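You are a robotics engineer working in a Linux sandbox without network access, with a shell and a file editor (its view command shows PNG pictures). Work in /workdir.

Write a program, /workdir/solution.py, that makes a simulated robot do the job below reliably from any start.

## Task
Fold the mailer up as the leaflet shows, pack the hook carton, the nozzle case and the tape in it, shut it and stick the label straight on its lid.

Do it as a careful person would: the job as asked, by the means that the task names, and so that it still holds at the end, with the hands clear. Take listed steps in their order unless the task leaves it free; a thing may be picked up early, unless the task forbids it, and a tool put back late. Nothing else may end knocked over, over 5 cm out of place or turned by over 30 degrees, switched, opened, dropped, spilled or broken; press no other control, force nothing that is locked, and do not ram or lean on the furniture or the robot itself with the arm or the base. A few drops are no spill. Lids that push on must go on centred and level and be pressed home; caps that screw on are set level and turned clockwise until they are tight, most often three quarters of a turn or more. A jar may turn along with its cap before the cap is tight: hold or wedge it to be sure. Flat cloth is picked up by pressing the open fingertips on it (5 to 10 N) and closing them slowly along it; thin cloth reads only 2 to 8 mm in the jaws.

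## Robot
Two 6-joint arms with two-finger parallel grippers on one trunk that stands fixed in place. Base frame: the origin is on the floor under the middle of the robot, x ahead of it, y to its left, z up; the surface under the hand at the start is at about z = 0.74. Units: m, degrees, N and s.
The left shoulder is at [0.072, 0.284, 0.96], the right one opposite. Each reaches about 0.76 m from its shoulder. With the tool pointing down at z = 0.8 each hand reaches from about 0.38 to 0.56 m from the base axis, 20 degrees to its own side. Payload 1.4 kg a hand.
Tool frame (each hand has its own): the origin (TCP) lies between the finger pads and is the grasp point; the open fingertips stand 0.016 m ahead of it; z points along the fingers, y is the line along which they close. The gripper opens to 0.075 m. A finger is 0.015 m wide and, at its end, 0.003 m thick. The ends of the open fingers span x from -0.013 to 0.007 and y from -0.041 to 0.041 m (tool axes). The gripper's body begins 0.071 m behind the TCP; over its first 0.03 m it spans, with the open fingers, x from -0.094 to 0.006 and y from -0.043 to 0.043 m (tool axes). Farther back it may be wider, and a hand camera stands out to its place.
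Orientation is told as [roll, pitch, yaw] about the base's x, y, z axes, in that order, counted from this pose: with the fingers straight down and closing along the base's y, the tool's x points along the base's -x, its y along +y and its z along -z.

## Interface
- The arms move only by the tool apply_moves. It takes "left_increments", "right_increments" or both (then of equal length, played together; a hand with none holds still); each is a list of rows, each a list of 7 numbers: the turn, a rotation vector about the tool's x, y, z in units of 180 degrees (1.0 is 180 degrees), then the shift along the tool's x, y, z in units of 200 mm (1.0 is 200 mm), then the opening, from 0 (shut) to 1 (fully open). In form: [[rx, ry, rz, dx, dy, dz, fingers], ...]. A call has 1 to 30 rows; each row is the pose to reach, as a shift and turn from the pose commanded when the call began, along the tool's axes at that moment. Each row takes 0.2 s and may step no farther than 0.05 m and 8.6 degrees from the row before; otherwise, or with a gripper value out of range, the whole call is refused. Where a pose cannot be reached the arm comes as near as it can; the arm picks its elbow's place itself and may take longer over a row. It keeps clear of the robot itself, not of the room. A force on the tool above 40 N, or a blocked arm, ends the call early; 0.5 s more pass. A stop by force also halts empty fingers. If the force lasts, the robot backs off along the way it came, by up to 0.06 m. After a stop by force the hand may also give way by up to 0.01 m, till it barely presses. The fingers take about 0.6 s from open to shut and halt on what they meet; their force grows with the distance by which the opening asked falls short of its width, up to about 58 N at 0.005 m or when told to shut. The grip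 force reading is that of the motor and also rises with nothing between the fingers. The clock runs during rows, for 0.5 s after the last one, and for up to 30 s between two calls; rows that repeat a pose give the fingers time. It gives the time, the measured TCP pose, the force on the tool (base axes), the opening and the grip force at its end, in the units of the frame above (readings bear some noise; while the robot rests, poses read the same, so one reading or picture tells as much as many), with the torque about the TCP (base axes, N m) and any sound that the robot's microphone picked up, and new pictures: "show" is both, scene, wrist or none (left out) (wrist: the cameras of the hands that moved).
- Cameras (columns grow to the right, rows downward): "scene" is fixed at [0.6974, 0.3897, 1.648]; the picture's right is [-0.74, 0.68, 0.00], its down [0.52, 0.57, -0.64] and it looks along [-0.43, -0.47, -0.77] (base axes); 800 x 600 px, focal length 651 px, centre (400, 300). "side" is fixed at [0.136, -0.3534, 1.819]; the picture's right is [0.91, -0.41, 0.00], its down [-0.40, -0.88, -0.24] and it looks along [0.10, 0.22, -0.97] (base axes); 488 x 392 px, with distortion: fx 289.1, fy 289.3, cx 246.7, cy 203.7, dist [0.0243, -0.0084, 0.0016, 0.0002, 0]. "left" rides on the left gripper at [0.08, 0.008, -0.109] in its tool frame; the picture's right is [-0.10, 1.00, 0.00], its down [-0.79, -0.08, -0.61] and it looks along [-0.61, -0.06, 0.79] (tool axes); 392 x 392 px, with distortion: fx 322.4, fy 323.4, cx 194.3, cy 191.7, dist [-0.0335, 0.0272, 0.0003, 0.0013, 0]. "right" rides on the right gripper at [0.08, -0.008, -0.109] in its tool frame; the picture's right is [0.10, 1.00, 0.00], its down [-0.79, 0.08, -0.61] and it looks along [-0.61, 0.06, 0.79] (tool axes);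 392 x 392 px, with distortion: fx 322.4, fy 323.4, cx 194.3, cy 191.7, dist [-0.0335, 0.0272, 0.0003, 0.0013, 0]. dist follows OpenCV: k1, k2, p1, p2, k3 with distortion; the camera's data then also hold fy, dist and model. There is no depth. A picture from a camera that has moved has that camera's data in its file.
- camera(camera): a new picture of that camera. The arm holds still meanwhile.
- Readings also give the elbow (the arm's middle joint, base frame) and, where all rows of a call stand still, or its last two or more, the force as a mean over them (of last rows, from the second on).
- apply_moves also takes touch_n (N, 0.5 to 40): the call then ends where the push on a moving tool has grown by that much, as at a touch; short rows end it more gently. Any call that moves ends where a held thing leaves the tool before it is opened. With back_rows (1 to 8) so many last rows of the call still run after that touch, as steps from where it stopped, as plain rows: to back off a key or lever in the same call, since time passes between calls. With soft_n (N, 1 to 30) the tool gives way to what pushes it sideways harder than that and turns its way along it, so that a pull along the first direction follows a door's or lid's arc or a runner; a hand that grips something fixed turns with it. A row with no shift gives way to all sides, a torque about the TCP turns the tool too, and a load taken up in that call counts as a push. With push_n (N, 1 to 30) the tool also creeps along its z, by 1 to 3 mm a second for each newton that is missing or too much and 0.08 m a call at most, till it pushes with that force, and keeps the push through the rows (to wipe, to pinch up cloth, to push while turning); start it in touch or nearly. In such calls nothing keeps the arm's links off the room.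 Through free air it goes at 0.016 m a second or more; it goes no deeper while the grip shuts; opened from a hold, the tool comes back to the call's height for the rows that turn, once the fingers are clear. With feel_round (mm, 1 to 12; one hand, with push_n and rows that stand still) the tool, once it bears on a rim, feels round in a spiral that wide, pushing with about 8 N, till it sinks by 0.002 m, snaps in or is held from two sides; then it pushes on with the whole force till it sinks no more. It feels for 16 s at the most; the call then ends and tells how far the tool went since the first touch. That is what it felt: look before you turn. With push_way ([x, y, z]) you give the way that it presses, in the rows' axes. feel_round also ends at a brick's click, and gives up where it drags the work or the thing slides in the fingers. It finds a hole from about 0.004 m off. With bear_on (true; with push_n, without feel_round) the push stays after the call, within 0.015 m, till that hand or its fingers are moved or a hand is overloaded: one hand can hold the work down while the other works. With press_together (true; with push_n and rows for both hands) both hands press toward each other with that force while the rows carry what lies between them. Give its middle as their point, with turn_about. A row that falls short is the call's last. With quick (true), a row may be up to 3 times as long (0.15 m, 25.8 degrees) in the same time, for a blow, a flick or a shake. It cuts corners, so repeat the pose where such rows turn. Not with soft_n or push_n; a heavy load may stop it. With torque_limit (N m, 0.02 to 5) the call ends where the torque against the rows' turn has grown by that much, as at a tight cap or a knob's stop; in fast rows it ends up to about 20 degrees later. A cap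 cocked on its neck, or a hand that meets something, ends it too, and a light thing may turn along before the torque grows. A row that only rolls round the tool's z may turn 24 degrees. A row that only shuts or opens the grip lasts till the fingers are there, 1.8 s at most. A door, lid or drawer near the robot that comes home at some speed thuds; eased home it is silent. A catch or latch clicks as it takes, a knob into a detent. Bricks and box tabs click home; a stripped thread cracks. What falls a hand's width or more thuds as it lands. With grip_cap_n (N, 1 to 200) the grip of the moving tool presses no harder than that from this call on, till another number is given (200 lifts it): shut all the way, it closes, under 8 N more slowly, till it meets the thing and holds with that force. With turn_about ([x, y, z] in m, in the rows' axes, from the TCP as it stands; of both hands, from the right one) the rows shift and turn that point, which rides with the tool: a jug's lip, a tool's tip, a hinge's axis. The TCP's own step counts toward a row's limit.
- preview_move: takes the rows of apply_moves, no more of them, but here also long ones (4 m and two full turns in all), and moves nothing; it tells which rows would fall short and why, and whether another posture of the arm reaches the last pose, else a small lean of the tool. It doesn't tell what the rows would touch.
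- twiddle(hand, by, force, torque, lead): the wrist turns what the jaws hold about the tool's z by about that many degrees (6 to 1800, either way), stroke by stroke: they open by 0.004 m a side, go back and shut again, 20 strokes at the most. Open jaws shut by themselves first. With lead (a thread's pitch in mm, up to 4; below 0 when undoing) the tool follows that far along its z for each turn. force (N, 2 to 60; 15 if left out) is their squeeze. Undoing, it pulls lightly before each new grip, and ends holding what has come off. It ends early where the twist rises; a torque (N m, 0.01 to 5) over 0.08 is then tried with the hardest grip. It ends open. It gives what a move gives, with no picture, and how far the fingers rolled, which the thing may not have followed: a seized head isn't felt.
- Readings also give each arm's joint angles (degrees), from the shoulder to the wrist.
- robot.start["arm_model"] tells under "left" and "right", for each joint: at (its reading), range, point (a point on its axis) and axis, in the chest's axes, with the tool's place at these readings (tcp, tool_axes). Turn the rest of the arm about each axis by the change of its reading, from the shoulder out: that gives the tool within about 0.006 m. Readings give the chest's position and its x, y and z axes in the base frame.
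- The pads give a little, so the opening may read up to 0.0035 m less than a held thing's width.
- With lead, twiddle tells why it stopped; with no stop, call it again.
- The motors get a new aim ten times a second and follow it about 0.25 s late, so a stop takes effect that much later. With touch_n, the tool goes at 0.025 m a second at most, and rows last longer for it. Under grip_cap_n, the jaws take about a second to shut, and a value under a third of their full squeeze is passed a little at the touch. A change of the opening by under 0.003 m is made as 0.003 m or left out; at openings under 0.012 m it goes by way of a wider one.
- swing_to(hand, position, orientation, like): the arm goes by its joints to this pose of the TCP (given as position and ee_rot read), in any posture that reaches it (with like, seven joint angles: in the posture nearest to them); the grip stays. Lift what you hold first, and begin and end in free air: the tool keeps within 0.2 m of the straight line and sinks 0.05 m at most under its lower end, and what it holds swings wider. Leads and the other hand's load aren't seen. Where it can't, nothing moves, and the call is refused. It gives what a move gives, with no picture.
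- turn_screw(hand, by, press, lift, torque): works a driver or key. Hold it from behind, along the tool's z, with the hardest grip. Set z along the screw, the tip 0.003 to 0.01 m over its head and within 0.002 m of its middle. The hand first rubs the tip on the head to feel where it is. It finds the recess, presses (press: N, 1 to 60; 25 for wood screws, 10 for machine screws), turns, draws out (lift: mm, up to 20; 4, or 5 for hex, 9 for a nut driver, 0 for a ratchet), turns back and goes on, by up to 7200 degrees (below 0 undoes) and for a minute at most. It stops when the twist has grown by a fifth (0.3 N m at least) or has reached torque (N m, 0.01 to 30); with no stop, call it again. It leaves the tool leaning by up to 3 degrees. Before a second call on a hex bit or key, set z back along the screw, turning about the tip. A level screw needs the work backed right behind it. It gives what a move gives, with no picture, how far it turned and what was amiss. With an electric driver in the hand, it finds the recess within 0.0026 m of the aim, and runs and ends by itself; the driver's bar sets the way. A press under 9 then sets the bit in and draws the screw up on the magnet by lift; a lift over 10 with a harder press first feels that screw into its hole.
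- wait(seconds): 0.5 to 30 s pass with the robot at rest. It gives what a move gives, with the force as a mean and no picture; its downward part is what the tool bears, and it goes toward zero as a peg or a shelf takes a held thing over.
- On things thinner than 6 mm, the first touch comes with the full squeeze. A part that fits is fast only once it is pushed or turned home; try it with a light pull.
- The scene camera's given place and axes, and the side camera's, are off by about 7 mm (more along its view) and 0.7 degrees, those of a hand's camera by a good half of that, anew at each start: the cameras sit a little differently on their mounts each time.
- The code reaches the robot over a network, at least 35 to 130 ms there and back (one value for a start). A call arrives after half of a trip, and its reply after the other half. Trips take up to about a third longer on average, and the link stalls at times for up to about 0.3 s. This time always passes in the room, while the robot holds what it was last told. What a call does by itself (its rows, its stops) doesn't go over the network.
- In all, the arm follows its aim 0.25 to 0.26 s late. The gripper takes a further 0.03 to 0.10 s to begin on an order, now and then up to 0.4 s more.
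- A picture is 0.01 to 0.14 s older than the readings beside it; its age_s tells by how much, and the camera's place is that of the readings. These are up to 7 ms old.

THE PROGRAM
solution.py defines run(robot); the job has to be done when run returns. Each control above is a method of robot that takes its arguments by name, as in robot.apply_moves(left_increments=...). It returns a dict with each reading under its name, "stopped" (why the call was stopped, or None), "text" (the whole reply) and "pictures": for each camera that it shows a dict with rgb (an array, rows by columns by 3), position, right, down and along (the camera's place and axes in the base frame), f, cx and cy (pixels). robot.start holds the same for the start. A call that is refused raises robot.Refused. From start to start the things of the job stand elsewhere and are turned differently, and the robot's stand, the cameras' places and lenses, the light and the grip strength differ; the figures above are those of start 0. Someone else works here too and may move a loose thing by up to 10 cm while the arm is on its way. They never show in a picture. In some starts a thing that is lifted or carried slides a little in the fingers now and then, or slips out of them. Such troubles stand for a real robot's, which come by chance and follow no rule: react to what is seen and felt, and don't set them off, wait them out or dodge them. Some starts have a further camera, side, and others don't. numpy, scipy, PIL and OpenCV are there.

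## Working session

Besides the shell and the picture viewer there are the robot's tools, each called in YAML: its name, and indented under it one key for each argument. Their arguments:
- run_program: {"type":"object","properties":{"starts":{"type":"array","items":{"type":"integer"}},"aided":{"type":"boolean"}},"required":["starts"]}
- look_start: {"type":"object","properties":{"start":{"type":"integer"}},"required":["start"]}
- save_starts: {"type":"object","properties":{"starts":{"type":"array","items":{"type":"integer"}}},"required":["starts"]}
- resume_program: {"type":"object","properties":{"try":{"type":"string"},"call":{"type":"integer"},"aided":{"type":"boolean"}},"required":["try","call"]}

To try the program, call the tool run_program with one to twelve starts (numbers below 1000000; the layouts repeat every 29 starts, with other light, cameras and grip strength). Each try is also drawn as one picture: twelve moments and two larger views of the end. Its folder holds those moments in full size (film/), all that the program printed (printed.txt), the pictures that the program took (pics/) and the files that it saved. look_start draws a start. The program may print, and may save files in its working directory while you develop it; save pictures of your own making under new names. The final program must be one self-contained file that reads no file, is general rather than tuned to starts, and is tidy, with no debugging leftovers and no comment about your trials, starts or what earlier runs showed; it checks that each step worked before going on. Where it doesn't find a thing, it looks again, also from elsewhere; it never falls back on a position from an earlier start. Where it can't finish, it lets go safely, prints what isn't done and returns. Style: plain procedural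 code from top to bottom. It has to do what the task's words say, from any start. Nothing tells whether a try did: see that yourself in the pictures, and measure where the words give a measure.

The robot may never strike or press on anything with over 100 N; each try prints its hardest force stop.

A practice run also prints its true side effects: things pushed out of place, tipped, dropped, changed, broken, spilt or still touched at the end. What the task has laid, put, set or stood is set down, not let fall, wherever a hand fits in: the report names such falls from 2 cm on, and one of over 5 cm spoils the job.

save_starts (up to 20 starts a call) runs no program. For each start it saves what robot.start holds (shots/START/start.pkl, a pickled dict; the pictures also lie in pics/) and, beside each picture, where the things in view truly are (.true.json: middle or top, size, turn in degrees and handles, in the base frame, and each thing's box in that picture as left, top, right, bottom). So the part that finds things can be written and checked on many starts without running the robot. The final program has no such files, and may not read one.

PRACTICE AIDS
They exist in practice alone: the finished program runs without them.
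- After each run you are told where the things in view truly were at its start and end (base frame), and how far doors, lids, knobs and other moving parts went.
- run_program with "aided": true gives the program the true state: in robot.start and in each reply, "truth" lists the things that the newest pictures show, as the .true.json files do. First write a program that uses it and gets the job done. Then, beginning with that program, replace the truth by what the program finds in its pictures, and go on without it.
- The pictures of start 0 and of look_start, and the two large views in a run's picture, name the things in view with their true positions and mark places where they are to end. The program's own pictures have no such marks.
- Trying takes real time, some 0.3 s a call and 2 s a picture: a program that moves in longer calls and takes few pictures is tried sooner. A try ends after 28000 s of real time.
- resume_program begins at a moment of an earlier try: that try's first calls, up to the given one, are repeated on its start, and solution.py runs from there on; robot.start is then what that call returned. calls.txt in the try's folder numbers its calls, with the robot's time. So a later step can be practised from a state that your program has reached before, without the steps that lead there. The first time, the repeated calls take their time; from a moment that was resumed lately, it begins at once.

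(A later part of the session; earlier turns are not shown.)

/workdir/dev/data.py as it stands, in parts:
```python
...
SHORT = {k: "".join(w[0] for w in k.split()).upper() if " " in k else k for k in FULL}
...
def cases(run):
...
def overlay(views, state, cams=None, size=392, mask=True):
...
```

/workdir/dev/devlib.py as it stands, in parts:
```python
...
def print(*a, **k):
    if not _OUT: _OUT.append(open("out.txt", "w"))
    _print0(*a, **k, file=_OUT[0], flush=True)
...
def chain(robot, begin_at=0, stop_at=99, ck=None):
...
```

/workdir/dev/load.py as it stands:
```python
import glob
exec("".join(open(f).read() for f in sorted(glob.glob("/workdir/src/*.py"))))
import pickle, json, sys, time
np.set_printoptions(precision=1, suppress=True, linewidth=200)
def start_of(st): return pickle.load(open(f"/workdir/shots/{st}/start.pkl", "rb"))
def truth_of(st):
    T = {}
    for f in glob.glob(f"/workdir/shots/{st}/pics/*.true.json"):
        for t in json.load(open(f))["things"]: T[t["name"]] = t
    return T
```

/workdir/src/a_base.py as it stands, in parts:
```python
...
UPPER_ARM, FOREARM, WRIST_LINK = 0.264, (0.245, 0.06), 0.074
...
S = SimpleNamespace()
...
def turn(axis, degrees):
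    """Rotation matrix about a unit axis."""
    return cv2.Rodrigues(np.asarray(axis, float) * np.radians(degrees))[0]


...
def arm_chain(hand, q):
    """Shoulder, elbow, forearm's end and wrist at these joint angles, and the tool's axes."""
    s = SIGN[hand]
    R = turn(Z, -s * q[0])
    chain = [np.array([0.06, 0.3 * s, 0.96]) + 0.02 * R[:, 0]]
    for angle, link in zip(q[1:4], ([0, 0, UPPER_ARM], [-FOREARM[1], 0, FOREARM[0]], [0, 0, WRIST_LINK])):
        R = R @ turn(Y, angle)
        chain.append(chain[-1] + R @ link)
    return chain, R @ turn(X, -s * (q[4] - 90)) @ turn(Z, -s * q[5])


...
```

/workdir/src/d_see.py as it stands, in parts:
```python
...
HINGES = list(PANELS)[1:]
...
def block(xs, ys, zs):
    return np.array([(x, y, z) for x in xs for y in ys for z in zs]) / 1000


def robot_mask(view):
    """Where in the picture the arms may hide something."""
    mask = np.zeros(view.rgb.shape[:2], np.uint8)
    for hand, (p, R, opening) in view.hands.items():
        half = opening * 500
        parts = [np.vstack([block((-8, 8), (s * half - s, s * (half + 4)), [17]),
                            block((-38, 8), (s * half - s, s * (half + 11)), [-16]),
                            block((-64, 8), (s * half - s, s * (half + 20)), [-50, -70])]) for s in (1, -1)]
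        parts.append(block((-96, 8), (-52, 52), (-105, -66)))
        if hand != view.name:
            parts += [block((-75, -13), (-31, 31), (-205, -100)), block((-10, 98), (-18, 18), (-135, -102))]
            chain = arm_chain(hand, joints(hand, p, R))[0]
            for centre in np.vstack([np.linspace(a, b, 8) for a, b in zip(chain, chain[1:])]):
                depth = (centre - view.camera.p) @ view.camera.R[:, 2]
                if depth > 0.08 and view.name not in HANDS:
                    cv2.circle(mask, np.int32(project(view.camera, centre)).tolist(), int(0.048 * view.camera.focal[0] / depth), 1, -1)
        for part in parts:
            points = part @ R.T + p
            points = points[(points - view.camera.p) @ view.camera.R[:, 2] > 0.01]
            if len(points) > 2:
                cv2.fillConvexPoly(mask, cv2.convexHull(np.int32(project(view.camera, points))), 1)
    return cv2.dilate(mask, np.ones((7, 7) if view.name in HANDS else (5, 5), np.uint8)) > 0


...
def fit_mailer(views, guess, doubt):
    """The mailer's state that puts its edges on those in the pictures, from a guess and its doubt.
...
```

View /workdir/v/a.png

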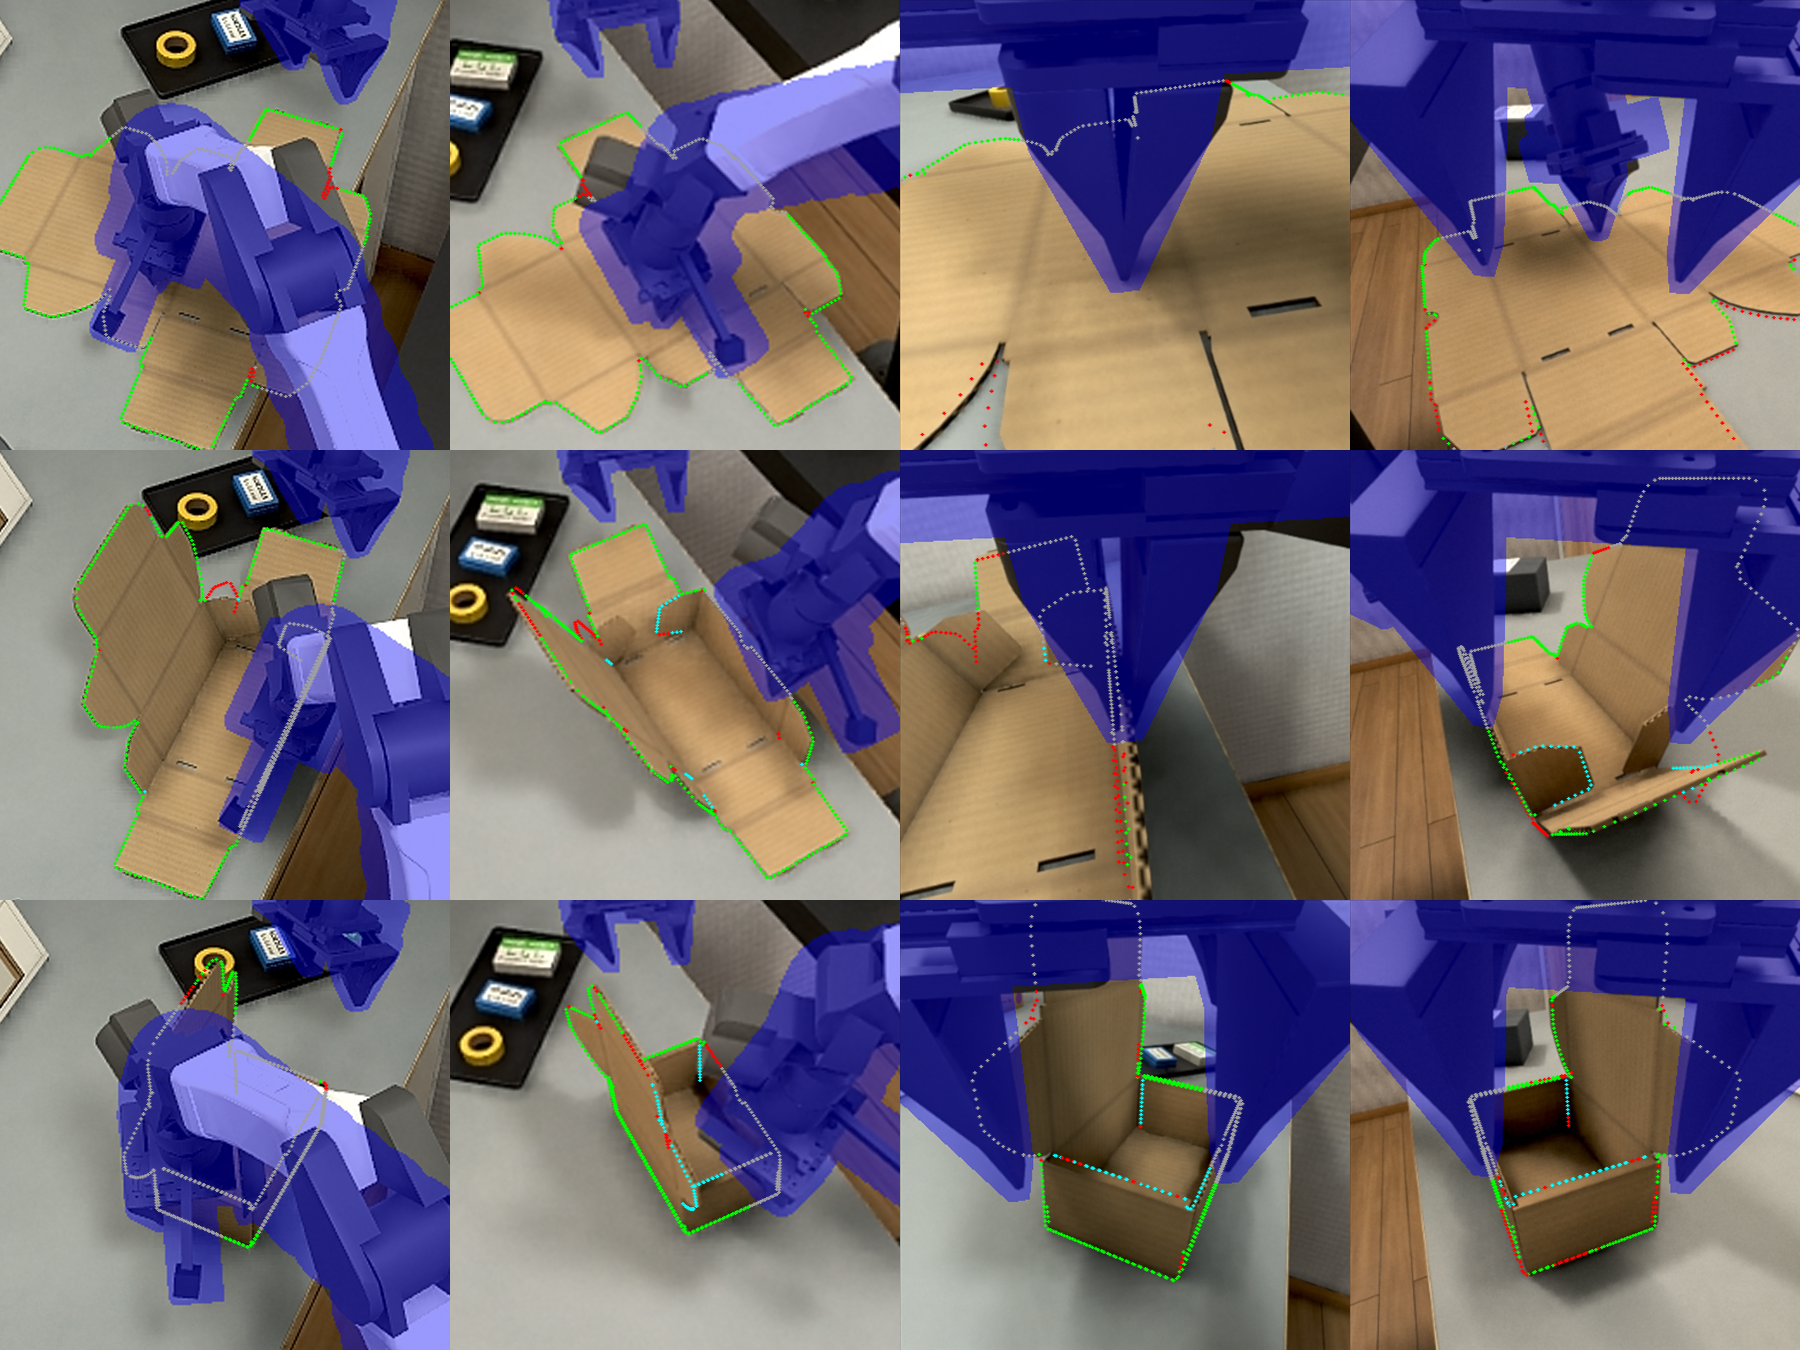

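```bash
cd /workdir && python3 - <<'E'
def sub(f,a,b,c=1):
    s=open(f).read(); assert a in s,(f,a); open(f,'w').write(s.replace(a,b,c))
sub("src/a_base.py",'''    """Shoulder, elbow, forearm's end and wrist at these joint angles, and the tool's axes."""''','''    """Points along the arm from its shoulder to its wrist at these joint angles, and the tool's axes."""''')
sub("src/a_base.py",'''    for angle, link in zip(q[1:4], ([0, 0, UPPER_ARM], [-FOREARM[1], 0, FOREARM[0]], [0, 0, WRIST_LINK])):
        R = R @ turn(Y, angle)
        chain.append(chain[-1] + R @ link)
''','''    for angle, bulge, link in zip(q[1:4], (0, FOREARM[1], 0.055), (UPPER_ARM * Z, FOREARM[0] * Z - FOREARM[1] * X, WRIST_LINK * Z)):
        R = R @ turn(Y, angle)
        chain += [chain[-1] + R @ [-bulge, 0, 0.06], chain[-1] + R @ link]
''')
sub("src/d_see.py",'''s * (half + 11)), [-16]),
                            block((-64, 8), (s * half - s, s * (half + 20)), [-50, -70])]) for s in (1, -1)]''','''s * (half + 13)), [-16]),
                            block((-64, 8), (s * half - s, s * (half + 25)), [-45, -70])]) for s in (1, -1)]''')
sub("src/d_see.py","block((-96, 8), (-52, 52), (-105, -66))","block((-96, 10), (-52, 52), (-105, -60))")
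sub("src/d_see.py","np.linspace(a, b, 8)","np.linspace(a, b, 6)")
E
cat > dev/ev.py <<'E'
exec(open("/workdir/dev/data.py").read())
LONG={v:k for k,v in SHORT.items()}
def expected(tag, n):
    s = "R" if n == 0 else "L"
    E = {"raise_back_wall:6": dict(back=23,RBE=28), "raise_back_wall:19": dict(back=77,RBE=3,RW=-10), "raise_front_wall:6": dict(front=90,RFE=10,back=72),
      "prepare_side:1": dict(front=81), "prepare_side:3": {s+"BE":77,"back":65}, "prepare_side:5": {s+"FE":81}, "prepare_side:7": {s+"O":43,s+"T":6},
      "prepare_sides:6": dict(front=79), "lock_sides:2": dict(front=89), "pinch_ears:18": dict(back=78,LBE=78), "pinch_ears:30": dict(back=87,LBE=91,LFE=91),
      "lock_sides:10": dict(RO=89.6,RT=81,RI=98.5,RFE=89.5,RBE=89.5), "lock_sides:15": dict(LO=89.6,LT=81,LI=98.5,LFE=89.5,LBE=89.5),
      "crease_lid:8": dict(flap=77,lid=-5), "crease_lid:10": dict(RW=50), "crease_lid:12": dict(RW=82), "crease_lid:19": dict(LW=50), "crease_lid:21": dict(LW=80)}
    return {LONG[k]: v for k, v in E.get(tag, {}).items()}
def run_eval(run, drop=(), show=(), quiet=False):
    C = [c for c in cases(run) if len(c["views"]) == 4 and c["tag"] != "close:6"]
    folds = {k: 0.0 for k in HINGES}; seen = {}; rows = []; errs = []
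    for n, c in enumerate(C):
        ex = expected(c["tag"], seen.get(c["tag"], 0)); seen[c["tag"]] = seen.get(c["tag"], 0) + 1
        folds.update(ex); p = c["prior"]
        guess = np.r_[p[:2] * 1000, 0, 0, 0, p[2], [folds[k] for k in HINGES]]
        doubt = np.r_[10, 10, 0.7, 1, 1, 4, [8 if k in ex and not k.endswith(("top", "inner")) else 3 if abs(folds[k]) > 4 else 0.7 for k in HINGES]]
        views = [v for v in c["views"] if v.name not in drop]
        t0 = time.time(); st, sig, share = fit_mailer(views, guess, doubt); dt = time.time() - t0
        folds = dict(zip(HINGES, st[6:])); sg = dict(zip(HINGES, sig[6:]))
        pe = st[[0, 1, 5]] - c["truth"] if c["truth"] is not None else np.zeros(3)
        bad = " ".join("%s%+.0f(%.0f)" % (SHORT[k], folds[k] - v, sg[k]) for k, v in c["fresh"].items() if abs(folds[k] - v) > (1.5 if k in ("front", "back") else 3))
        errs.append(pe)
        if not quiet: print("%2d %-18s %4.1f %4.1f %4.1f | z%4.1f t%4.1f %4.1f /%s| %.2f %.1fs %s" % (n, c["tag"], *pe, *st[2:5], c["tilt"], share, dt, bad))
        if n in show: rows.append(overlay(views, st, S.cameras, size=450))
    errs = np.array(errs); print(run, "rms", np.sqrt((errs ** 2).mean(0)), "max", np.abs(errs).max(0))
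    if rows: cv2.imwrite("v/a.png", np.vstack(rows))
if __name__ == "__main__":
    run_eval(sys.argv[1], drop=sys.argv[2].split(",") if len(sys.argv) > 2 else (), show=eval(sys.argv[3]) if len(sys.argv) > 3 else ())
E
export OMP_NUM_THREADS=1 OPENBLAS_NUM_THREADS=1; python3 dev/ev.py 115_start1 2>&1 | tail -40
```

```text
 0 take_ear:5         -0.2 -0.6  0.6 | z 0.2 t 0.1 -0.2 /0| 0.95 0.6s 
 1 raise_back_wall:6  -0.3 -1.0  0.3 | z-0.1 t 0.4  0.4 /0| 0.98 0.8s 
 2 raise_back_wall:19 -0.5  0.1  0.2 | z 0.1 t 0.2  0.4 /0| 0.97 0.9s 
 3 take_ear:5         -0.8  0.7  0.4 | z 0.2 t 0.2  0.4 /0| 0.96 0.7s 
 4 raise_front_wall:6 -0.6 -0.4  0.7 | z 0.2 t 0.8  0.3 /1| 0.96 0.9s 
 5 prepare_side:1     -0.6  1.0  0.8 | z 0.1 t 0.3 -0.2 /0| 0.93 0.7s 
 6 prepare_side:3     -0.4  0.5  0.6 | z 0.0 t 0.3 -0.2 /0| 0.97 0.8s 
 7 prepare_side:5     -0.7  1.0  0.3 | z 0.0 t 0.3 -0.3 /0| 0.98 0.7s 
 8 prepare_side:7     -0.3  0.2  0.5 | z 0.0 t 0.2 -0.2 /0| 0.98 0.7s 
 9 prepare_sides:6     0.3 -0.1  0.4 | z 0.0 t 0.1 -0.3 /0| 0.99 0.7s 
10 prepare_side:1      0.1  0.0  0.5 | z 0.0 t 0.2  0.2 /0| 0.99 0.7s 
11 prepare_side:3      0.2  0.0  0.6 | z 0.1 t 0.3  0.2 /0| 0.99 0.8s 
12 prepare_side:5      0.0 -0.4  0.4 | z-0.0 t 0.2  0.2 /0| 0.98 0.8s 
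13 prepare_side:7      0.1 -1.3  0.7 | z-0.2 t 0.1 -0.0 /0| 0.98 0.8s 
14 lock_sides:2        0.2 -1.1  0.8 | z-0.2 t 0.1  0.1 /0| 0.98 0.7s LFE-5(2)
15 pinch_ears:18      -0.3 -0.6  0.6 | z 0.1 t 0.3  0.3 /0| 0.96 0.9s LFE-4(1) LBE+3(1) RO+4(2)
16 pinch_ears:30       0.4 -0.3  0.9 | z-0.0 t 0.2  0.2 /0| 0.98 0.9s RO+7(2)
17 lock_sides:5        0.1 -0.7  0.6 | z-0.1 t 0.2  0.2 /0| 0.97 0.7s 
18 lock_sides:10      -0.1 -1.0  0.3 | z-0.3 t-0.1 -0.0 /0| 0.96 0.8s 
19 lock_sides:15       0.3 -0.5  0.8 | z-0.1 t-0.0 -0.4 /0| 0.95 0.8s LFE-10(1) LBE-11(1)
20 pack:5              0.4 -0.5  0.8 | z-0.1 t 0.2 -0.2 /0| 0.98 0.7s 
21 pack:5              0.3 -0.2  0.8 | z 0.0 t 0.1 -0.0 /0| 0.98 0.6s 
22 pack:5              0.3  0.1  0.7 | z-0.1 t 0.2 -0.1 /0| 0.98 0.7s LT-3(3)
23 crease_lid:4       -0.1 -0.2  0.7 | z 0.2 t-0.8 -0.2 /1| 0.96 0.6s LFE-5(1) LBE-9(1) LT-4(3)
24 crease_lid:8       -1.0 -1.4  0.4 | z 0.4 t-0.8 -1.3 /2| 0.97 0.9s LFE-4(1) LBE-9(1) LT-5(3)
25 crease_lid:10      -0.6 -1.2  0.4 | z 0.6 t-1.1 -1.5 /2| 0.95 0.7s LFE-4(1) LBE-8(1) LT-6(3)
26 crease_lid:12      -0.0 -1.8  0.7 | z 0.8 t-1.8 -1.7 /3| 0.96 0.7s LFE-4(1) LBE-8(1) LT-7(3)
27 crease_lid:17      -0.4 -0.9  0.7 | z-0.2 t-0.0 -0.7 /1| 0.92 0.7s front-4(1) LFE-5(3) LT-6(3) RBE-4(1) RT-4(3)
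28 crease_lid:19       0.0 -0.2  0.5 | z-0.1 t 0.4 -1.0 /1| 0.97 0.7s front-3(1) LT-6(3) RFE-4(1) RBE-3(1) RT-4(3)
29 crease_lid:21       0.1  0.3  0.6 | z 0.0 t 0.4 -1.1 /1| 0.97 0.7s front-3(1) LT-6(3) RFE-4(1) RBE-4(1) RT-6(3)
30 close:3             0.1 -0.4  0.7 | z 0.0 t-0.1 -0.3 /0| 0.97 0.7s LBE-10(1) LT-6(3) RFE-4(3) RBE-4(3) RT-7(2)
115_start1 rms [0.4 0.8 0.6] max [1.  1.8 0.9]
```

```bash
cd /workdir && ls && wc -l src/*.py dev/*.py && cat mk.sh && cat src/a_base.py
```

```text
__pycache__
dev
mk.sh
pics
runs
shots
solution.py
src
start0
v
   232 src/a_base.py
   274 src/b_cam.py
    98 src/c_frame.py
    47 src/d_model.py
    47 src/d_place.py
   183 src/d_see.py
    71 src/e_walls.py
   181 src/f_sides.py
    48 src/g_pack.py
   106 src/h_lid.py
    90 src/i_label.py
    97 src/z_run.py
    41 dev/cal0.py
    45 dev/cal1.py
    49 dev/data.py
   198 dev/devlib.py
    84 dev/dry.py
    20 dev/e1.py
     6 dev/e2.py
    24 dev/e3.py
     2 dev/e4.py
    27 dev/e_back.py
    20 dev/e_back2.py
    32 dev/e_front.py
    30 dev/ev.py
    73 dev/fit0.py
    94 dev/geo.py
    78 dev/h_lid_old.py
    21 dev/kin.py
     5 dev/lay.py
    89 dev/lib0.py
    10 dev/load.py
    16 dev/maps.py
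    29 dev/obst.py
    26 dev/p1.py
    21 dev/p2.py
    17 dev/p3.py
    10 dev/r1.py
    19 dev/reach.py
    22 dev/refine.py
    21 dev/show.py
    17 dev/show2.py
    13 dev/t1.py
    14 dev/t10.py
     7 dev/t11.py
     6 dev/t12.py
    28 dev/t13.py
     7 dev/t14.py
    24 dev/t15.py
    24 dev/t16.py
    20 dev/t17.py
     7 dev/t18.py
    20 dev/t2.py
     7 dev/t3.py
    14 dev/t4.py
    11 dev/t5.py
     6 dev/t6.py
    17 dev/t7.py
    19 dev/t8.py
     7 dev/t9.py
    30 dev/tips.py
    27 dev/vis0.py
  2928 total
#!/bin/bash
cd /workdir; cat src/*.py dev/devlib.py ${1:-dev/e1.py} > solution.py; python3 -m py_compile solution.py
"""Fold a roll-end mailer, pack three things in it, shut it and label it.

Lengths are in metres unless a name or comment says mm; angles are in degrees.
The mailer's frame has its origin on the table under the middle of the base panel,
u toward the lid, v to the left and z up.
"""
import re
from collections import namedtuple
from types import SimpleNamespace

import cv2
import numpy as np
from scipy.ndimage import map_coordinates
from scipy.optimize import least_squares
from scipy.spatial.transform import Rotation

HANDS = ("left", "right")
SIGN = {"left": 1, "right": -1}
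OTHER = {"left": "right", "right": "left"}
TABLE = 0.74
JAW = 0.075
STIFFNESS = 4.5  # of an arm against an upward push at its stiffest, N per mm
X, Y, Z = np.eye(3)
DOWN = np.diag([-1.0, 1.0, -1.0])
TIP = np.array([0.0, 0.0, 0.016])
LIMITS = np.array([[-148, 173], [-88, 118], [25, 175], [-88, 88], [2, 178], [-118, 118]], float)
UPPER_ARM, FOREARM, WRIST_LINK = 0.264, (0.245, 0.06), 0.074
WRIST = np.array([-0.044, 0.0, -0.1663])

S = SimpleNamespace()


class Failed(Exception):
    """A step that did not work and cannot be made good."""


# ---------------------------------------------------------------- geometry

def turn(axis, degrees):
    """Rotation matrix about a unit axis."""
    return cv2.Rodrigues(np.asarray(axis, float) * np.radians(degrees))[0]


def turn_of(R):
    """Rotation vector of a matrix, in degrees."""
    return Rotation.from_matrix(R).as_rotvec(degrees=True)


def unit(v):
    return np.asarray(v, float) / np.linalg.norm(v)


def from_angles(angles):
    return Rotation.from_euler("xyz", angles, degrees=True).as_matrix() @ DOWN


# ---------------------------------------------------------------- arms

def joints(hand, p, R):
    """Joint angles for a tool pose; beyond the arm's length, those of the stretched arm."""
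    s = SIGN[hand]
    wrist = p + R @ WRIST - [0.06, 0.3 * s, 0.96]
    heading = np.arctan2(wrist[1], wrist[0])
    out = np.array([np.cos(heading), np.sin(heading), 0.0])
    across = np.array([-out[1], out[0], 0.0])
    pitch = np.arctan2(R[:, 2] @ out, R[2, 2]) % (2 * np.pi)
    link = np.sin(pitch) * out + np.cos(pitch) * Z
    hinge = np.cos(pitch) * -out + np.sin(pitch) * Z
    end = wrist - WRIST_LINK * link
    r, h, fore = end @ out - 0.02, end[2], np.hypot(*FOREARM)
    cosine = (r * r + h * h - UPPER_ARM ** 2 - fore ** 2) / (2 * UPPER_ARM * fore)
    bend = np.arccos(np.clip(cosine, -1, 1))
    shoulder = np.arctan2(r, h) - np.arctan2(fore * np.sin(bend), UPPER_ARM + fore * np.cos(bend))
    elbow = bend + np.arctan2(FOREARM[1], FOREARM[0])
    lean = np.pi / 2 + s * np.arcsin(np.clip(R[:, 2] @ across, -1, 1))
    roll = s * np.arctan2(-R[:, 1] @ hinge, -R[:, 0] @ hinge)
    return np.degrees([-s * heading, shoulder, elbow, pitch - shoulder - elbow, lean, roll])


def arm_chain(hand, q):
    """Points along the arm from its shoulder to its wrist at these joint angles, and the tool's axes."""
    s = SIGN[hand]
    R = turn(Z, -s * q[0])
    chain = [np.array([0.06, 0.3 * s, 0.96]) + 0.02 * R[:, 0]]
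    for angle, bulge, link in zip(q[1:4], (0, FOREARM[1], 0.055), (UPPER_ARM * Z, FOREARM[0] * Z - FOREARM[1] * X, WRIST_LINK * Z)):
        R = R @ turn(Y, angle)
        chain += [chain[-1] + R @ [-bulge, 0, 0.06], chain[-1] + R @ link]
    return chain, R @ turn(X, -s * (q[4] - 90)) @ turn(Z, -s * q[5])


def tool_pose(hand, q):
    chain, R = arm_chain(hand, q)
    return chain[-1] - R @ WRIST, R


def room(hand, p, R):
    """Degrees left to the nearest joint limit at this pose."""
    q = joints(hand, p, R)
    return min((q - LIMITS[:, 0]).min(), (LIMITS[:, 1] - q).min())


def true_pose(hand, p, R, errors=None):
    """Where the tool really is when the motors read this pose.

    The errors are six joint offsets, a shift of the arm's foot (mm) and the sag of two joints.
    """
    e = S.errors[hand] if errors is None else errors
    q = joints(hand, p, R)
    beyond = p - tool_pose(hand, q)[0] if q[2] < LIMITS[2, 0] else 0
    q = q + e[:6]
    q[2] += e[9] * np.sin(np.radians(q[1] + q[2]))
    q[3] += e[10] * np.sin(np.radians(q[1] + q[2] + q[3]))
    p, R = tool_pose(hand, q)
    return p + beyond + e[6:9] / 1000, R


def read_pose(hand, p, R):
    """The pose to command so that the tool really gets to this one."""
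    aim_p, aim_R = p, R
    for _ in range(3):
        got_p, got_R = true_pose(hand, aim_p, aim_R)
        aim_p, aim_R = aim_p + p - got_p, R @ got_R.T @ aim_R
    return aim_p, Rotation.from_matrix(aim_R).as_matrix()


def reading(hand):
    return np.array(S.last[hand + "_position"]), from_angles(S.last[hand + "_ee_rot"])


def where(hand):
    """The true pose of the TCP now."""
    return true_pose(hand, *reading(hand))


def aim(hand):
    """The true pose that the hand was last sent to."""
    return true_pose(hand, *S.command[hand])


def rows_between(ways, step, swing):
    """Cut each hand's list of (place, axes, opening) into equally many short rows."""
    rows = {hand: [] for hand in ways}
    now = {hand: aim(hand) for hand in ways}
    for index in range(max(len(way) for way in ways.values())):
        goal = {hand: way[min(index, len(way) - 1)] for hand, way in ways.items()}
        shift = {hand: goal[hand][0] - now[hand][0] for hand in ways}
        spin = {hand: turn_of(goal[hand][1] @ now[hand][1].T) for hand in ways}
        count = max(max(np.linalg.norm(shift[h]) / step, np.linalg.norm(spin[h]) / swing) for h in ways)
        count = max(1, int(np.ceil(count - 0.01)))
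        for hand in ways:
            for part in np.arange(1, count + 1) / count:
                pose = now[hand][0] + part * shift[hand], turn(spin[hand], part) @ now[hand][1]
                rows[hand].append((*read_pose(hand, *pose), goal[hand][2]))
            now[hand] = goal[hand][:2]
    return rows


def send(rows, **options):
    """One call of up to 30 rows. Tells why it stopped early, if it did."""
    increments = {}
    for hand in rows:
        p0, R0 = S.command[hand]
        increments[hand + "_increments"] = [
            [*(turn_of(R0.T @ R) / 180), *(R0.T @ (p - p0) / 0.2), float(np.clip(opening / JAW, 0, 1))]
            for p, R, opening in rows[hand]]
    S.last = S.robot.apply_moves(**increments, **options)
    S.heard += re.findall(r"click|thud", S.last["text"])
    stopped = S.last["stopped"]
    for hand in rows:
        p, R, S.opening[hand] = rows[hand][-1]
        short = hand + " hand out of reach" in S.last["text"]
        S.command[hand] = reading(hand) if S.last["stopped"] or short else (p, R)
        stopped = "out of reach" if short else stopped
    if S.last["stopped"]:
        # A stop also takes the load off the idle hand, which may be holding the mailer down.
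        for hand in set(HANDS) - set(rows):
            before, S.command[hand] = aim(hand), reading(hand)
            if np.linalg.norm(before[0] - aim(hand)[0]) > 0.004 and "left the tool" in stopped:
                send(rows_between({hand: [(*before, S.opening[hand])]}, 0.01, 5))
    return stopped


def move(ways, step=0.035, swing=7.5, rest=0, holding=False, **options):
    """Take one or both hands through their waypoints; False if they stopped or fell short.

    Card that slips off the fingers ends a call; unless a thing is being held, the move then goes on.
    """
    rows = rows_between(ways, step, swing)
    rows = {hand: way + way[-1:] * rest for hand, way in rows.items()}
    while all(rows.values()):
        S.stopped = send({hand: way[:30] for hand, way in rows.items()}, **options)
        slipped = re.search(r"row (\d+).*left the tool", S.stopped or "")
        if slipped and not holding:
            ahead = {hand: way[int(slipped[1]) - 1:] for hand, way in rows.items()}
            rows = rows_between({hand: [(*true_pose(hand, p, R), opening) for p, R, opening in way]
                                 for hand, way in ahead.items()}, step, swing)
        elif S.stopped:
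            return False
        else:
            rows = {hand: way[30:] for hand, way in rows.items()}
    return True


def go(hand, p, R, opening=None, **options):
    return move({hand: [(p, R, S.opening[hand] if opening is None else opening)]}, **options)


def travel(goals):
    """Take hands through free air to their waypoints by turning each joint evenly."""
    ways = {}
    for hand, (p, R, opening) in goals.items():
        between = np.linspace(joints(hand, *aim(hand)), joints(hand, p, R), 5)[1:-1]
        ways[hand] = [(*tool_pose(hand, q), opening) for q in between] + [(p, R, opening)]
    return move(ways, step=0.045)


def park_pose(hand):
    return np.array([0.29, 0.38 * SIGN[hand], 0.97]), DOWN, S.opening[hand]


def begin(robot):
    S.robot, S.last, S.heard = robot, robot.start, []
    S.command = {hand: reading(hand) for hand in HANDS}
    S.opening = {hand: S.last[hand + "_opening"] for hand in HANDS}
    S.errors = {hand: np.zeros(17) for hand in HANDS}
    S.fixed = {name: camera_of(picture) for name, picture in robot.start["pictures"].items() if name not in HANDS}
    S.mount = {}
    for hand in HANDS:
        camera, (p, R) = camera_of(robot.start["pictures"][hand]), reading(hand)
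        S.mount[hand] = camera._replace(p=R.T @ (camera.p - p), R=R.T @ camera.R)
```

```bash
cd /workdir && cat src/b_cam.py
```

```text
# ---------------------------------------------------------------- cameras

Camera = namedtuple("Camera", "p R focal centre dist")
View = namedtuple("View", "name camera rgb hands")


def camera_of(picture):
    axes = Rotation.from_matrix(np.column_stack([picture[k] for k in ("right", "down", "along")])).as_matrix()
    return Camera(np.array(picture["position"], float), axes,
                  np.array([picture["f"], picture.get("fy", picture["f"])]),
                  np.array([picture["cx"], picture["cy"]]), np.array(picture.get("dist", np.zeros(5)), float))


def nudged(camera, change):
    """The camera shifted (mm) and turned (degrees) along its parent's axes."""
    return camera._replace(p=camera.p + change[:3] / 1000, R=turn(change[3:], 1) @ camera.R)


def hand_camera(hand, read, errors=None):
    e = S.errors[hand] if errors is None else errors
    p, R = true_pose(hand, *read, e)
    mount = nudged(S.mount[hand], e[11:])
    return mount._replace(p=p + R @ mount.p, R=R @ mount.R)


def project(camera, points):
    """Pixels of points; those behind the camera or far outside its view land off the picture."""
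    local = (points - camera.p) @ camera.R
    depth = np.maximum(local[..., 2], 1e-3)
    x, y = np.clip(local[..., 0] / depth, -1.5, 1.5), np.clip(local[..., 1] / depth, -1.5, 1.5)
    k1, k2, p1, p2, k3 = camera.dist
    r2 = x * x + y * y
    gain = 1 + r2 * (k1 + r2 * (k2 + r2 * k3))
    bent = np.stack([x * gain + 2 * p1 * x * y + p2 * (r2 + 2 * x * x),
                     y * gain + p1 * (r2 + 2 * y * y) + 2 * p2 * x * y], -1)
    return bent * camera.focal + camera.centre


def look(name):
    rgb = S.robot.camera(camera=name)["pictures"][name]["rgb"]
    camera = hand_camera(name, reading(name)) if name in HANDS else S.fixed[name]
    return View(name, camera, rgb, {hand: (*where(hand), S.last[hand + "_opening"]) for hand in HANDS})


def top_view(view, centre, z, half, cell):
    """The picture laid onto a level plane: rows run along x, columns along y. Also where it has data."""
    steps = np.arange(-round(half / cell), round(half / cell) + 1) * cell
    x, y = np.meshgrid(centre[0] + steps, centre[1] + steps, indexing="ij")
    pixels = project(view.camera, np.stack([x, y, np.full_like(x, z)], -1)).astype(np.float32)
    seen = ((pixels >= 0) & (pixels <= np.array(view.rgb.shape[1::-1]) - 1)).all(-1)
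    return cv2.remap(view.rgb, pixels[..., 0], pixels[..., 1], cv2.INTER_LINEAR).astype(np.float32), seen


# ---------------------------------------------------------------- the flat blank

BOARD = 0.003
# Left half of the blank's outline (u, v in mm), in runs that have card on their right.
OUTLINE = [
    [(-118.5, 11), (-118.5, 89)],
    [(-116.5, 91), (-114.8, 115.3), (-100.6, 139.5), (-60, 139.5)],
    [(-55.1, 143), (-55.1, 158)],
    [(-51.2, 160), (-47.8, 227.3), (-42, 227.3)],
    [(-14, 227.3), (14, 227.3)],
    [(42, 227.3), (47.8, 227.3), (51.2, 160)],
    [(55.1, 158), (55.1, 143)],
    [(60, 139.5), (100.6, 139.5), (114.8, 115.3), (115.7, 104)],
    [(127.4, 102.8), (135.4, 113.6), (148.6, 126.4), (165.3, 138), (196.8, 138), (216.5, 84)],
    [(226, 77.5), (263, 77.5), (272.6, 74.4), (279.5, 67.4), (282.8, 58), (282.8, 0)]]
SLOTS = [[(17, 84.5), (39, 84.5)], [(39, 89), (17, 89)], [(-39, 84.5), (-17, 84.5)], [(-17, 89), (-39, 89)]]


def frame_of(pose):
    """Origin and axes of the mailer from its x, y and yaw."""
    return np.array([pose[0], pose[1], TABLE]), turn(Z, pose[2])


def outline_points(pose):
    """Points along the flat blank's upper edge, and the way out of the card at each."""
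    points, normals = [], []
    for line in OUTLINE + SLOTS:
        for a, b in zip(np.array(line[:-1], float), np.array(line[1:], float)):
            length, along = np.linalg.norm(b - a), unit(b - a)
            count = max(1, int((length - 3) / 4))
            for distance in 1.5 + (length - 3) * (np.arange(count) + 0.5) / count:
                for mirror in ([1, 1, 1], [1, -1, 1]):
                    points.append(np.r_[(a + distance * along) / 1000, BOARD] * mirror)
                    normals.append(np.r_[-along[1], along[0], 0] * mirror)
    origin, axes = frame_of(pose)
    return np.array(points) @ axes.T + origin, np.array(normals) @ axes.T


def find_blank(views):
    """Rough x, y and yaw of the blank, by sliding its shape over the card-coloured part of the table."""
    cell, half, centre = 0.005, 0.7, (0.4, 0.0)
    votes = 0
    for view in views:
        rgb, seen = top_view(view, centre, TABLE, half, cell)
        warmth, bright = np.log((rgb[..., 0] + 5) / (rgb[..., 2] + 5)), rgb.mean(-1)
        lit = seen & (bright > 70)
        warmth -= np.percentile(warmth[lit], 25)
        votes = votes + (lit & (warmth > 0.25) & (warmth < 0.9)) * 1.0 - (lit & (warmth < 0.18) & (bright < 215))
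    side = np.array([corner for line in OUTLINE for corner in line]) / 1000
    shape = np.vstack([side, side[::-1] * [1, -1]])
    best = (-np.inf, None)
    for yaw in range(-60, 61, 2):
        inside = np.zeros((131, 131), np.uint8)
        cv2.fillPoly(inside, [np.int32((shape @ turn(Z, yaw)[:2, :2].T / cell + 65)[:, ::-1] * 16)], 1, shift=4)
        rim = cv2.dilate(inside, np.ones((11, 11), np.uint8)) - inside
        score = cv2.filter2D(np.float32(votes), -1, np.float32(inside) - 1.5 * rim, borderType=cv2.BORDER_CONSTANT)
        row, column = np.unravel_index(score.argmax(), score.shape)
        if score.max() / inside.sum() > best[0]:
            best = (score.max() / inside.sum(), np.r_[centre + np.array([row, column]) * cell - half, yaw])
    return best


def fit_outline(view, pose, reach=40):
    """The camera's true place that puts the blank's outline on its edges in the picture.

    Gives the camera, the covariance of its place (mm, degrees) and how many edge points agree.
    """
    smooth = cv2.GaussianBlur(np.float32(view.rgb), (0, 0), 0.7)
    warmth, bright = smooth[..., 0] - smooth[..., 2], smooth.mean(-1)
    points, normals = outline_points(pose)
    change = np.zeros(6)
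    for span in [r for r in (40, 25, 15, 8, 5, 3, 3) if r <= reach]:
        camera = nudged(view.camera, change)
        pixels = project(camera, points)
        along = project(camera, points + 0.001 * np.cross(normals, Z)) - pixels
        out = np.c_[-along[:, 1], along[:, 0]] / (np.linalg.norm(along, axis=1, keepdims=True) + 1e-9)
        out *= np.sign(((project(camera, points + 0.001 * normals) - pixels) * out).sum(1, keepdims=True))
        offsets = np.arange(-span - 3, span + 3.01, 0.5)
        line = (pixels[:, None] + offsets[:, None] * out[:, None])[..., ::-1].transpose(2, 0, 1)
        warm, light = (map_coordinates(layer, line, order=1, cval=np.nan) for layer in (warmth, bright))
        drop = np.nan_to_num((warm[:, 4:-8] - warm[:, 8:-4]) * (light[:, 12:] > 70) * (light[:, :-12] > 90))
        shift, strength = peak(drop, offsets[6:-6])
        found = strength > 15
        if found.sum() < 20:
            return view.camera, None, 0
        edge = (pixels + shift[:, None] * out)[found]

        def misses(x):
            return ((project(nudged(view.camera, x), points[found]) - edge) * out[found]).sum(1)

        prior = np.diag([1 / 20 ** 2] * 3 + [1 / 6 ** 2] * 3) * max(1, span / 3) ** 3
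        change, covariance = robust_steps(misses, change, prior, max(0.5, span / 5))
    return nudged(view.camera, change), covariance, int((np.abs(misses(change)) < 0.7).sum())


def peak(profiles, offsets):
    """Place and height of each row's highest value; no height where that lies at an end."""
    rows, top = np.arange(len(profiles)), profiles.argmax(1)
    inner = np.clip(top, 1, profiles.shape[1] - 2)
    before, height, after = (profiles[rows, inner + k] for k in (-1, 0, 1))
    fraction = np.clip(0.5 * (before - after) / np.minimum(before + after - 2 * height, -1e-6), -1, 1)
    return offsets[inner] + fraction * (offsets[1] - offsets[0]), height * (top == inner)


def robust_steps(misses, x, prior, scale, count=4):
    """Gauss-Newton steps that give little weight to misses far over the scale."""
    for _ in range(count):
        miss = misses(x)
        slopes = np.column_stack([(misses(x + 0.01 * e) - miss) / 0.01 for e in np.eye(len(x))])
        weight = 1 / (1 + (miss / scale) ** 2)
        normal = slopes.T @ (weight[:, None] * slopes) + prior
        x = x - np.linalg.solve(normal, slopes.T @ (weight * miss) + prior @ x)
    return x, np.linalg.inv(normal)


# ---------------------------------------------------------------- calibration

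FINGERTIPS = np.array([[0.006, -0.039, 0.016], [0.006, 0.039, 0.016]])
ERROR_SIZES = np.array([2] * 6 + [6] * 3 + [0.7] * 2 + [4] * 3 + [0.7] * 3, float)


def fingertip_pixels(hand, views):
    """The ends of the open fingers: they stay dark while the background changes."""
    lightest = np.sort([np.float32(view.rgb).mean(-1) for view in views], 0)[-len(views) // 3]
    tips = []
    for guess in project(S.mount[hand], FINGERTIPS):
        left, top = np.int32(guess) - 40
        patch = cv2.resize(lightest[top:top + 85, left:left + 80], None, fx=4, fy=4, interpolation=cv2.INTER_CUBIC)
        dark = patch < (np.percentile(patch, 3) + np.median(patch[:100])) / 2
        _, labels, boxes, _ = cv2.connectedComponentsWithStats(np.uint8(dark))
        finger = 1 + boxes[1:, cv2.CC_STAT_AREA].argmax()
        end = boxes[finger, cv2.CC_STAT_TOP]
        tips.append([left + (np.where(labels[end + 8] == finger)[0].mean() + 0.5) / 4 - 0.5, top + end / 4 - 0.5])
    return np.array(tips)


def viewing_poses(hand, pose):
    """Tool poses of many kinds from which the hand's camera sees much of the blank."""
    s, (origin, axes) = SIGN[hand], frame_of(pose)
    poses = []
    for u, v, yaw, ahead, inward in [
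            (50, 70, -15, 0, 0), (60, 30, 20, -25, 0), (30, 60, 45, 15, 10), (80, 60, 60, -10, 30), (20, 20, 85, 0, 0),
            (40, 60, 90, 30, -5), (60, 90, 115, -10, -10), (70, 20, 110, 10, 35), (40, 100, 55, 5, -20)]:
        R = axes @ turn(Y, -ahead) @ turn(X, -s * inward) @ turn(Z, -s * yaw) @ DOWN
        target = origin + axes @ [u / 1000, s * v / 1000, 0]
        toward_shoulder = unit([0.06, 0.3 * s, TABLE] - target)
        sight = R @ [-0.5, 0, 0.866]
        for retreat in np.arange(0, 0.16, 0.02):
            camera = target + retreat * toward_shoulder + sight * 0.25 / sight[2]
            p = camera - R @ S.mount[hand].p
            if room(hand, p, R) > 5 and camera[0] > 0.2 and p[2] > TABLE + 0.09:
                poses.append((p, R))
                break
    return poses


def survey(hand, pose):
    """Look at the blank from all round; for each view the reading and the camera's place in the mailer's frame."""
    origin, axes = frame_of(pose)
    views, sightings = [], []
    for p, R in viewing_poses(hand, pose):
        go(hand, p, R, JAW, step=0.045, rest=1)
        views.append(look(hand))
        camera, covariance, count = fit_outline(views[-1], pose)
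        if count >= 50:
            spread = np.kron(np.eye(2), axes)
            covariance = spread.T @ covariance @ spread * 0.3 + np.diag([1.0] * 3 + [0.04] * 3)
            sightings.append((reading(hand), axes.T @ (camera.p - origin), axes.T @ camera.R,
                              np.linalg.cholesky(np.linalg.inv(covariance)).T))
    if len(sightings) < 4:
        raise Failed("the mailer is not seen well enough by the %s hand" % hand)
    return sightings, fingertip_pixels(hand, views)


def calibrate(pose, surveys):
    """Set both arms' errors from their surveys, and give the mailer's pose in the frame that they then share."""
    def misses(x):
        origin, axes = frame_of(pose + x[:3] * [0.001, 0.001, 1])
        parts = [x[:3] / [15, 15, 2]]
        for hand, errors in zip(HANDS, x[3:].reshape(2, -1)):
            sightings, tips = surveys[hand]
            parts += [errors / ERROR_SIZES, (project(nudged(S.mount[hand], errors[11:]), FINGERTIPS) - tips).ravel() / 0.5]
            for read, p, R, weight in sightings:
                camera = hand_camera(hand, read, errors)
                parts.append(weight @ np.r_[(axes.T @ (camera.p - origin) - p) * 1000, turn_of(axes.T @ camera.R @ R.T)])
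        return np.concatenate(parts)

    fit = least_squares(misses, np.zeros(37), loss="soft_l1", f_scale=2.0, diff_step=None, max_nfev=25)
    S.errors = dict(zip(HANDS, fit.x[3:].reshape(2, -1)))
    return pose + fit.x[:3] * [0.001, 0.001, 1]


def find_mailer():
    """Find the blank and use it as the target that calibrates the arms and the fixed cameras."""
    move({hand: [park_pose(hand)] for hand in HANDS}, step=0.045)
    views = [look(name) for name in S.fixed]
    score, S.pose = find_blank(views)
    find_obstacles(views)
    x = np.clip(S.pose[0], 0.3, 0.35)
    goal = np.array([x, free_y("flat", [(x, 4)], -0.13, 0.1), 4])
    for _ in range(3):
        print("off goal", (S.pose - goal) * [1000, 1000, 1], score)
        if (np.abs(S.pose - goal) < [0.021, 0.016, 4.5]).all():
            break
        drag_blank(goal)
        views = [look(name) for name in S.fixed]
        score, S.pose = find_blank(views)
    pose = S.pose
    surveys = {}
    for hand in HANDS:
        surveys[hand] = survey(hand, pose)
        print("sightings", len(surveys[hand][0]))
        go(hand, *park_pose(hand), step=0.045)
    S.pose = calibrate(pose, surveys)
    for view in views:
        camera, _, count = fit_outline(view, S.pose, reach=15)
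        print(view.name, "count", count)
        if count >= 80:
            S.fixed[view.name] = camera
```

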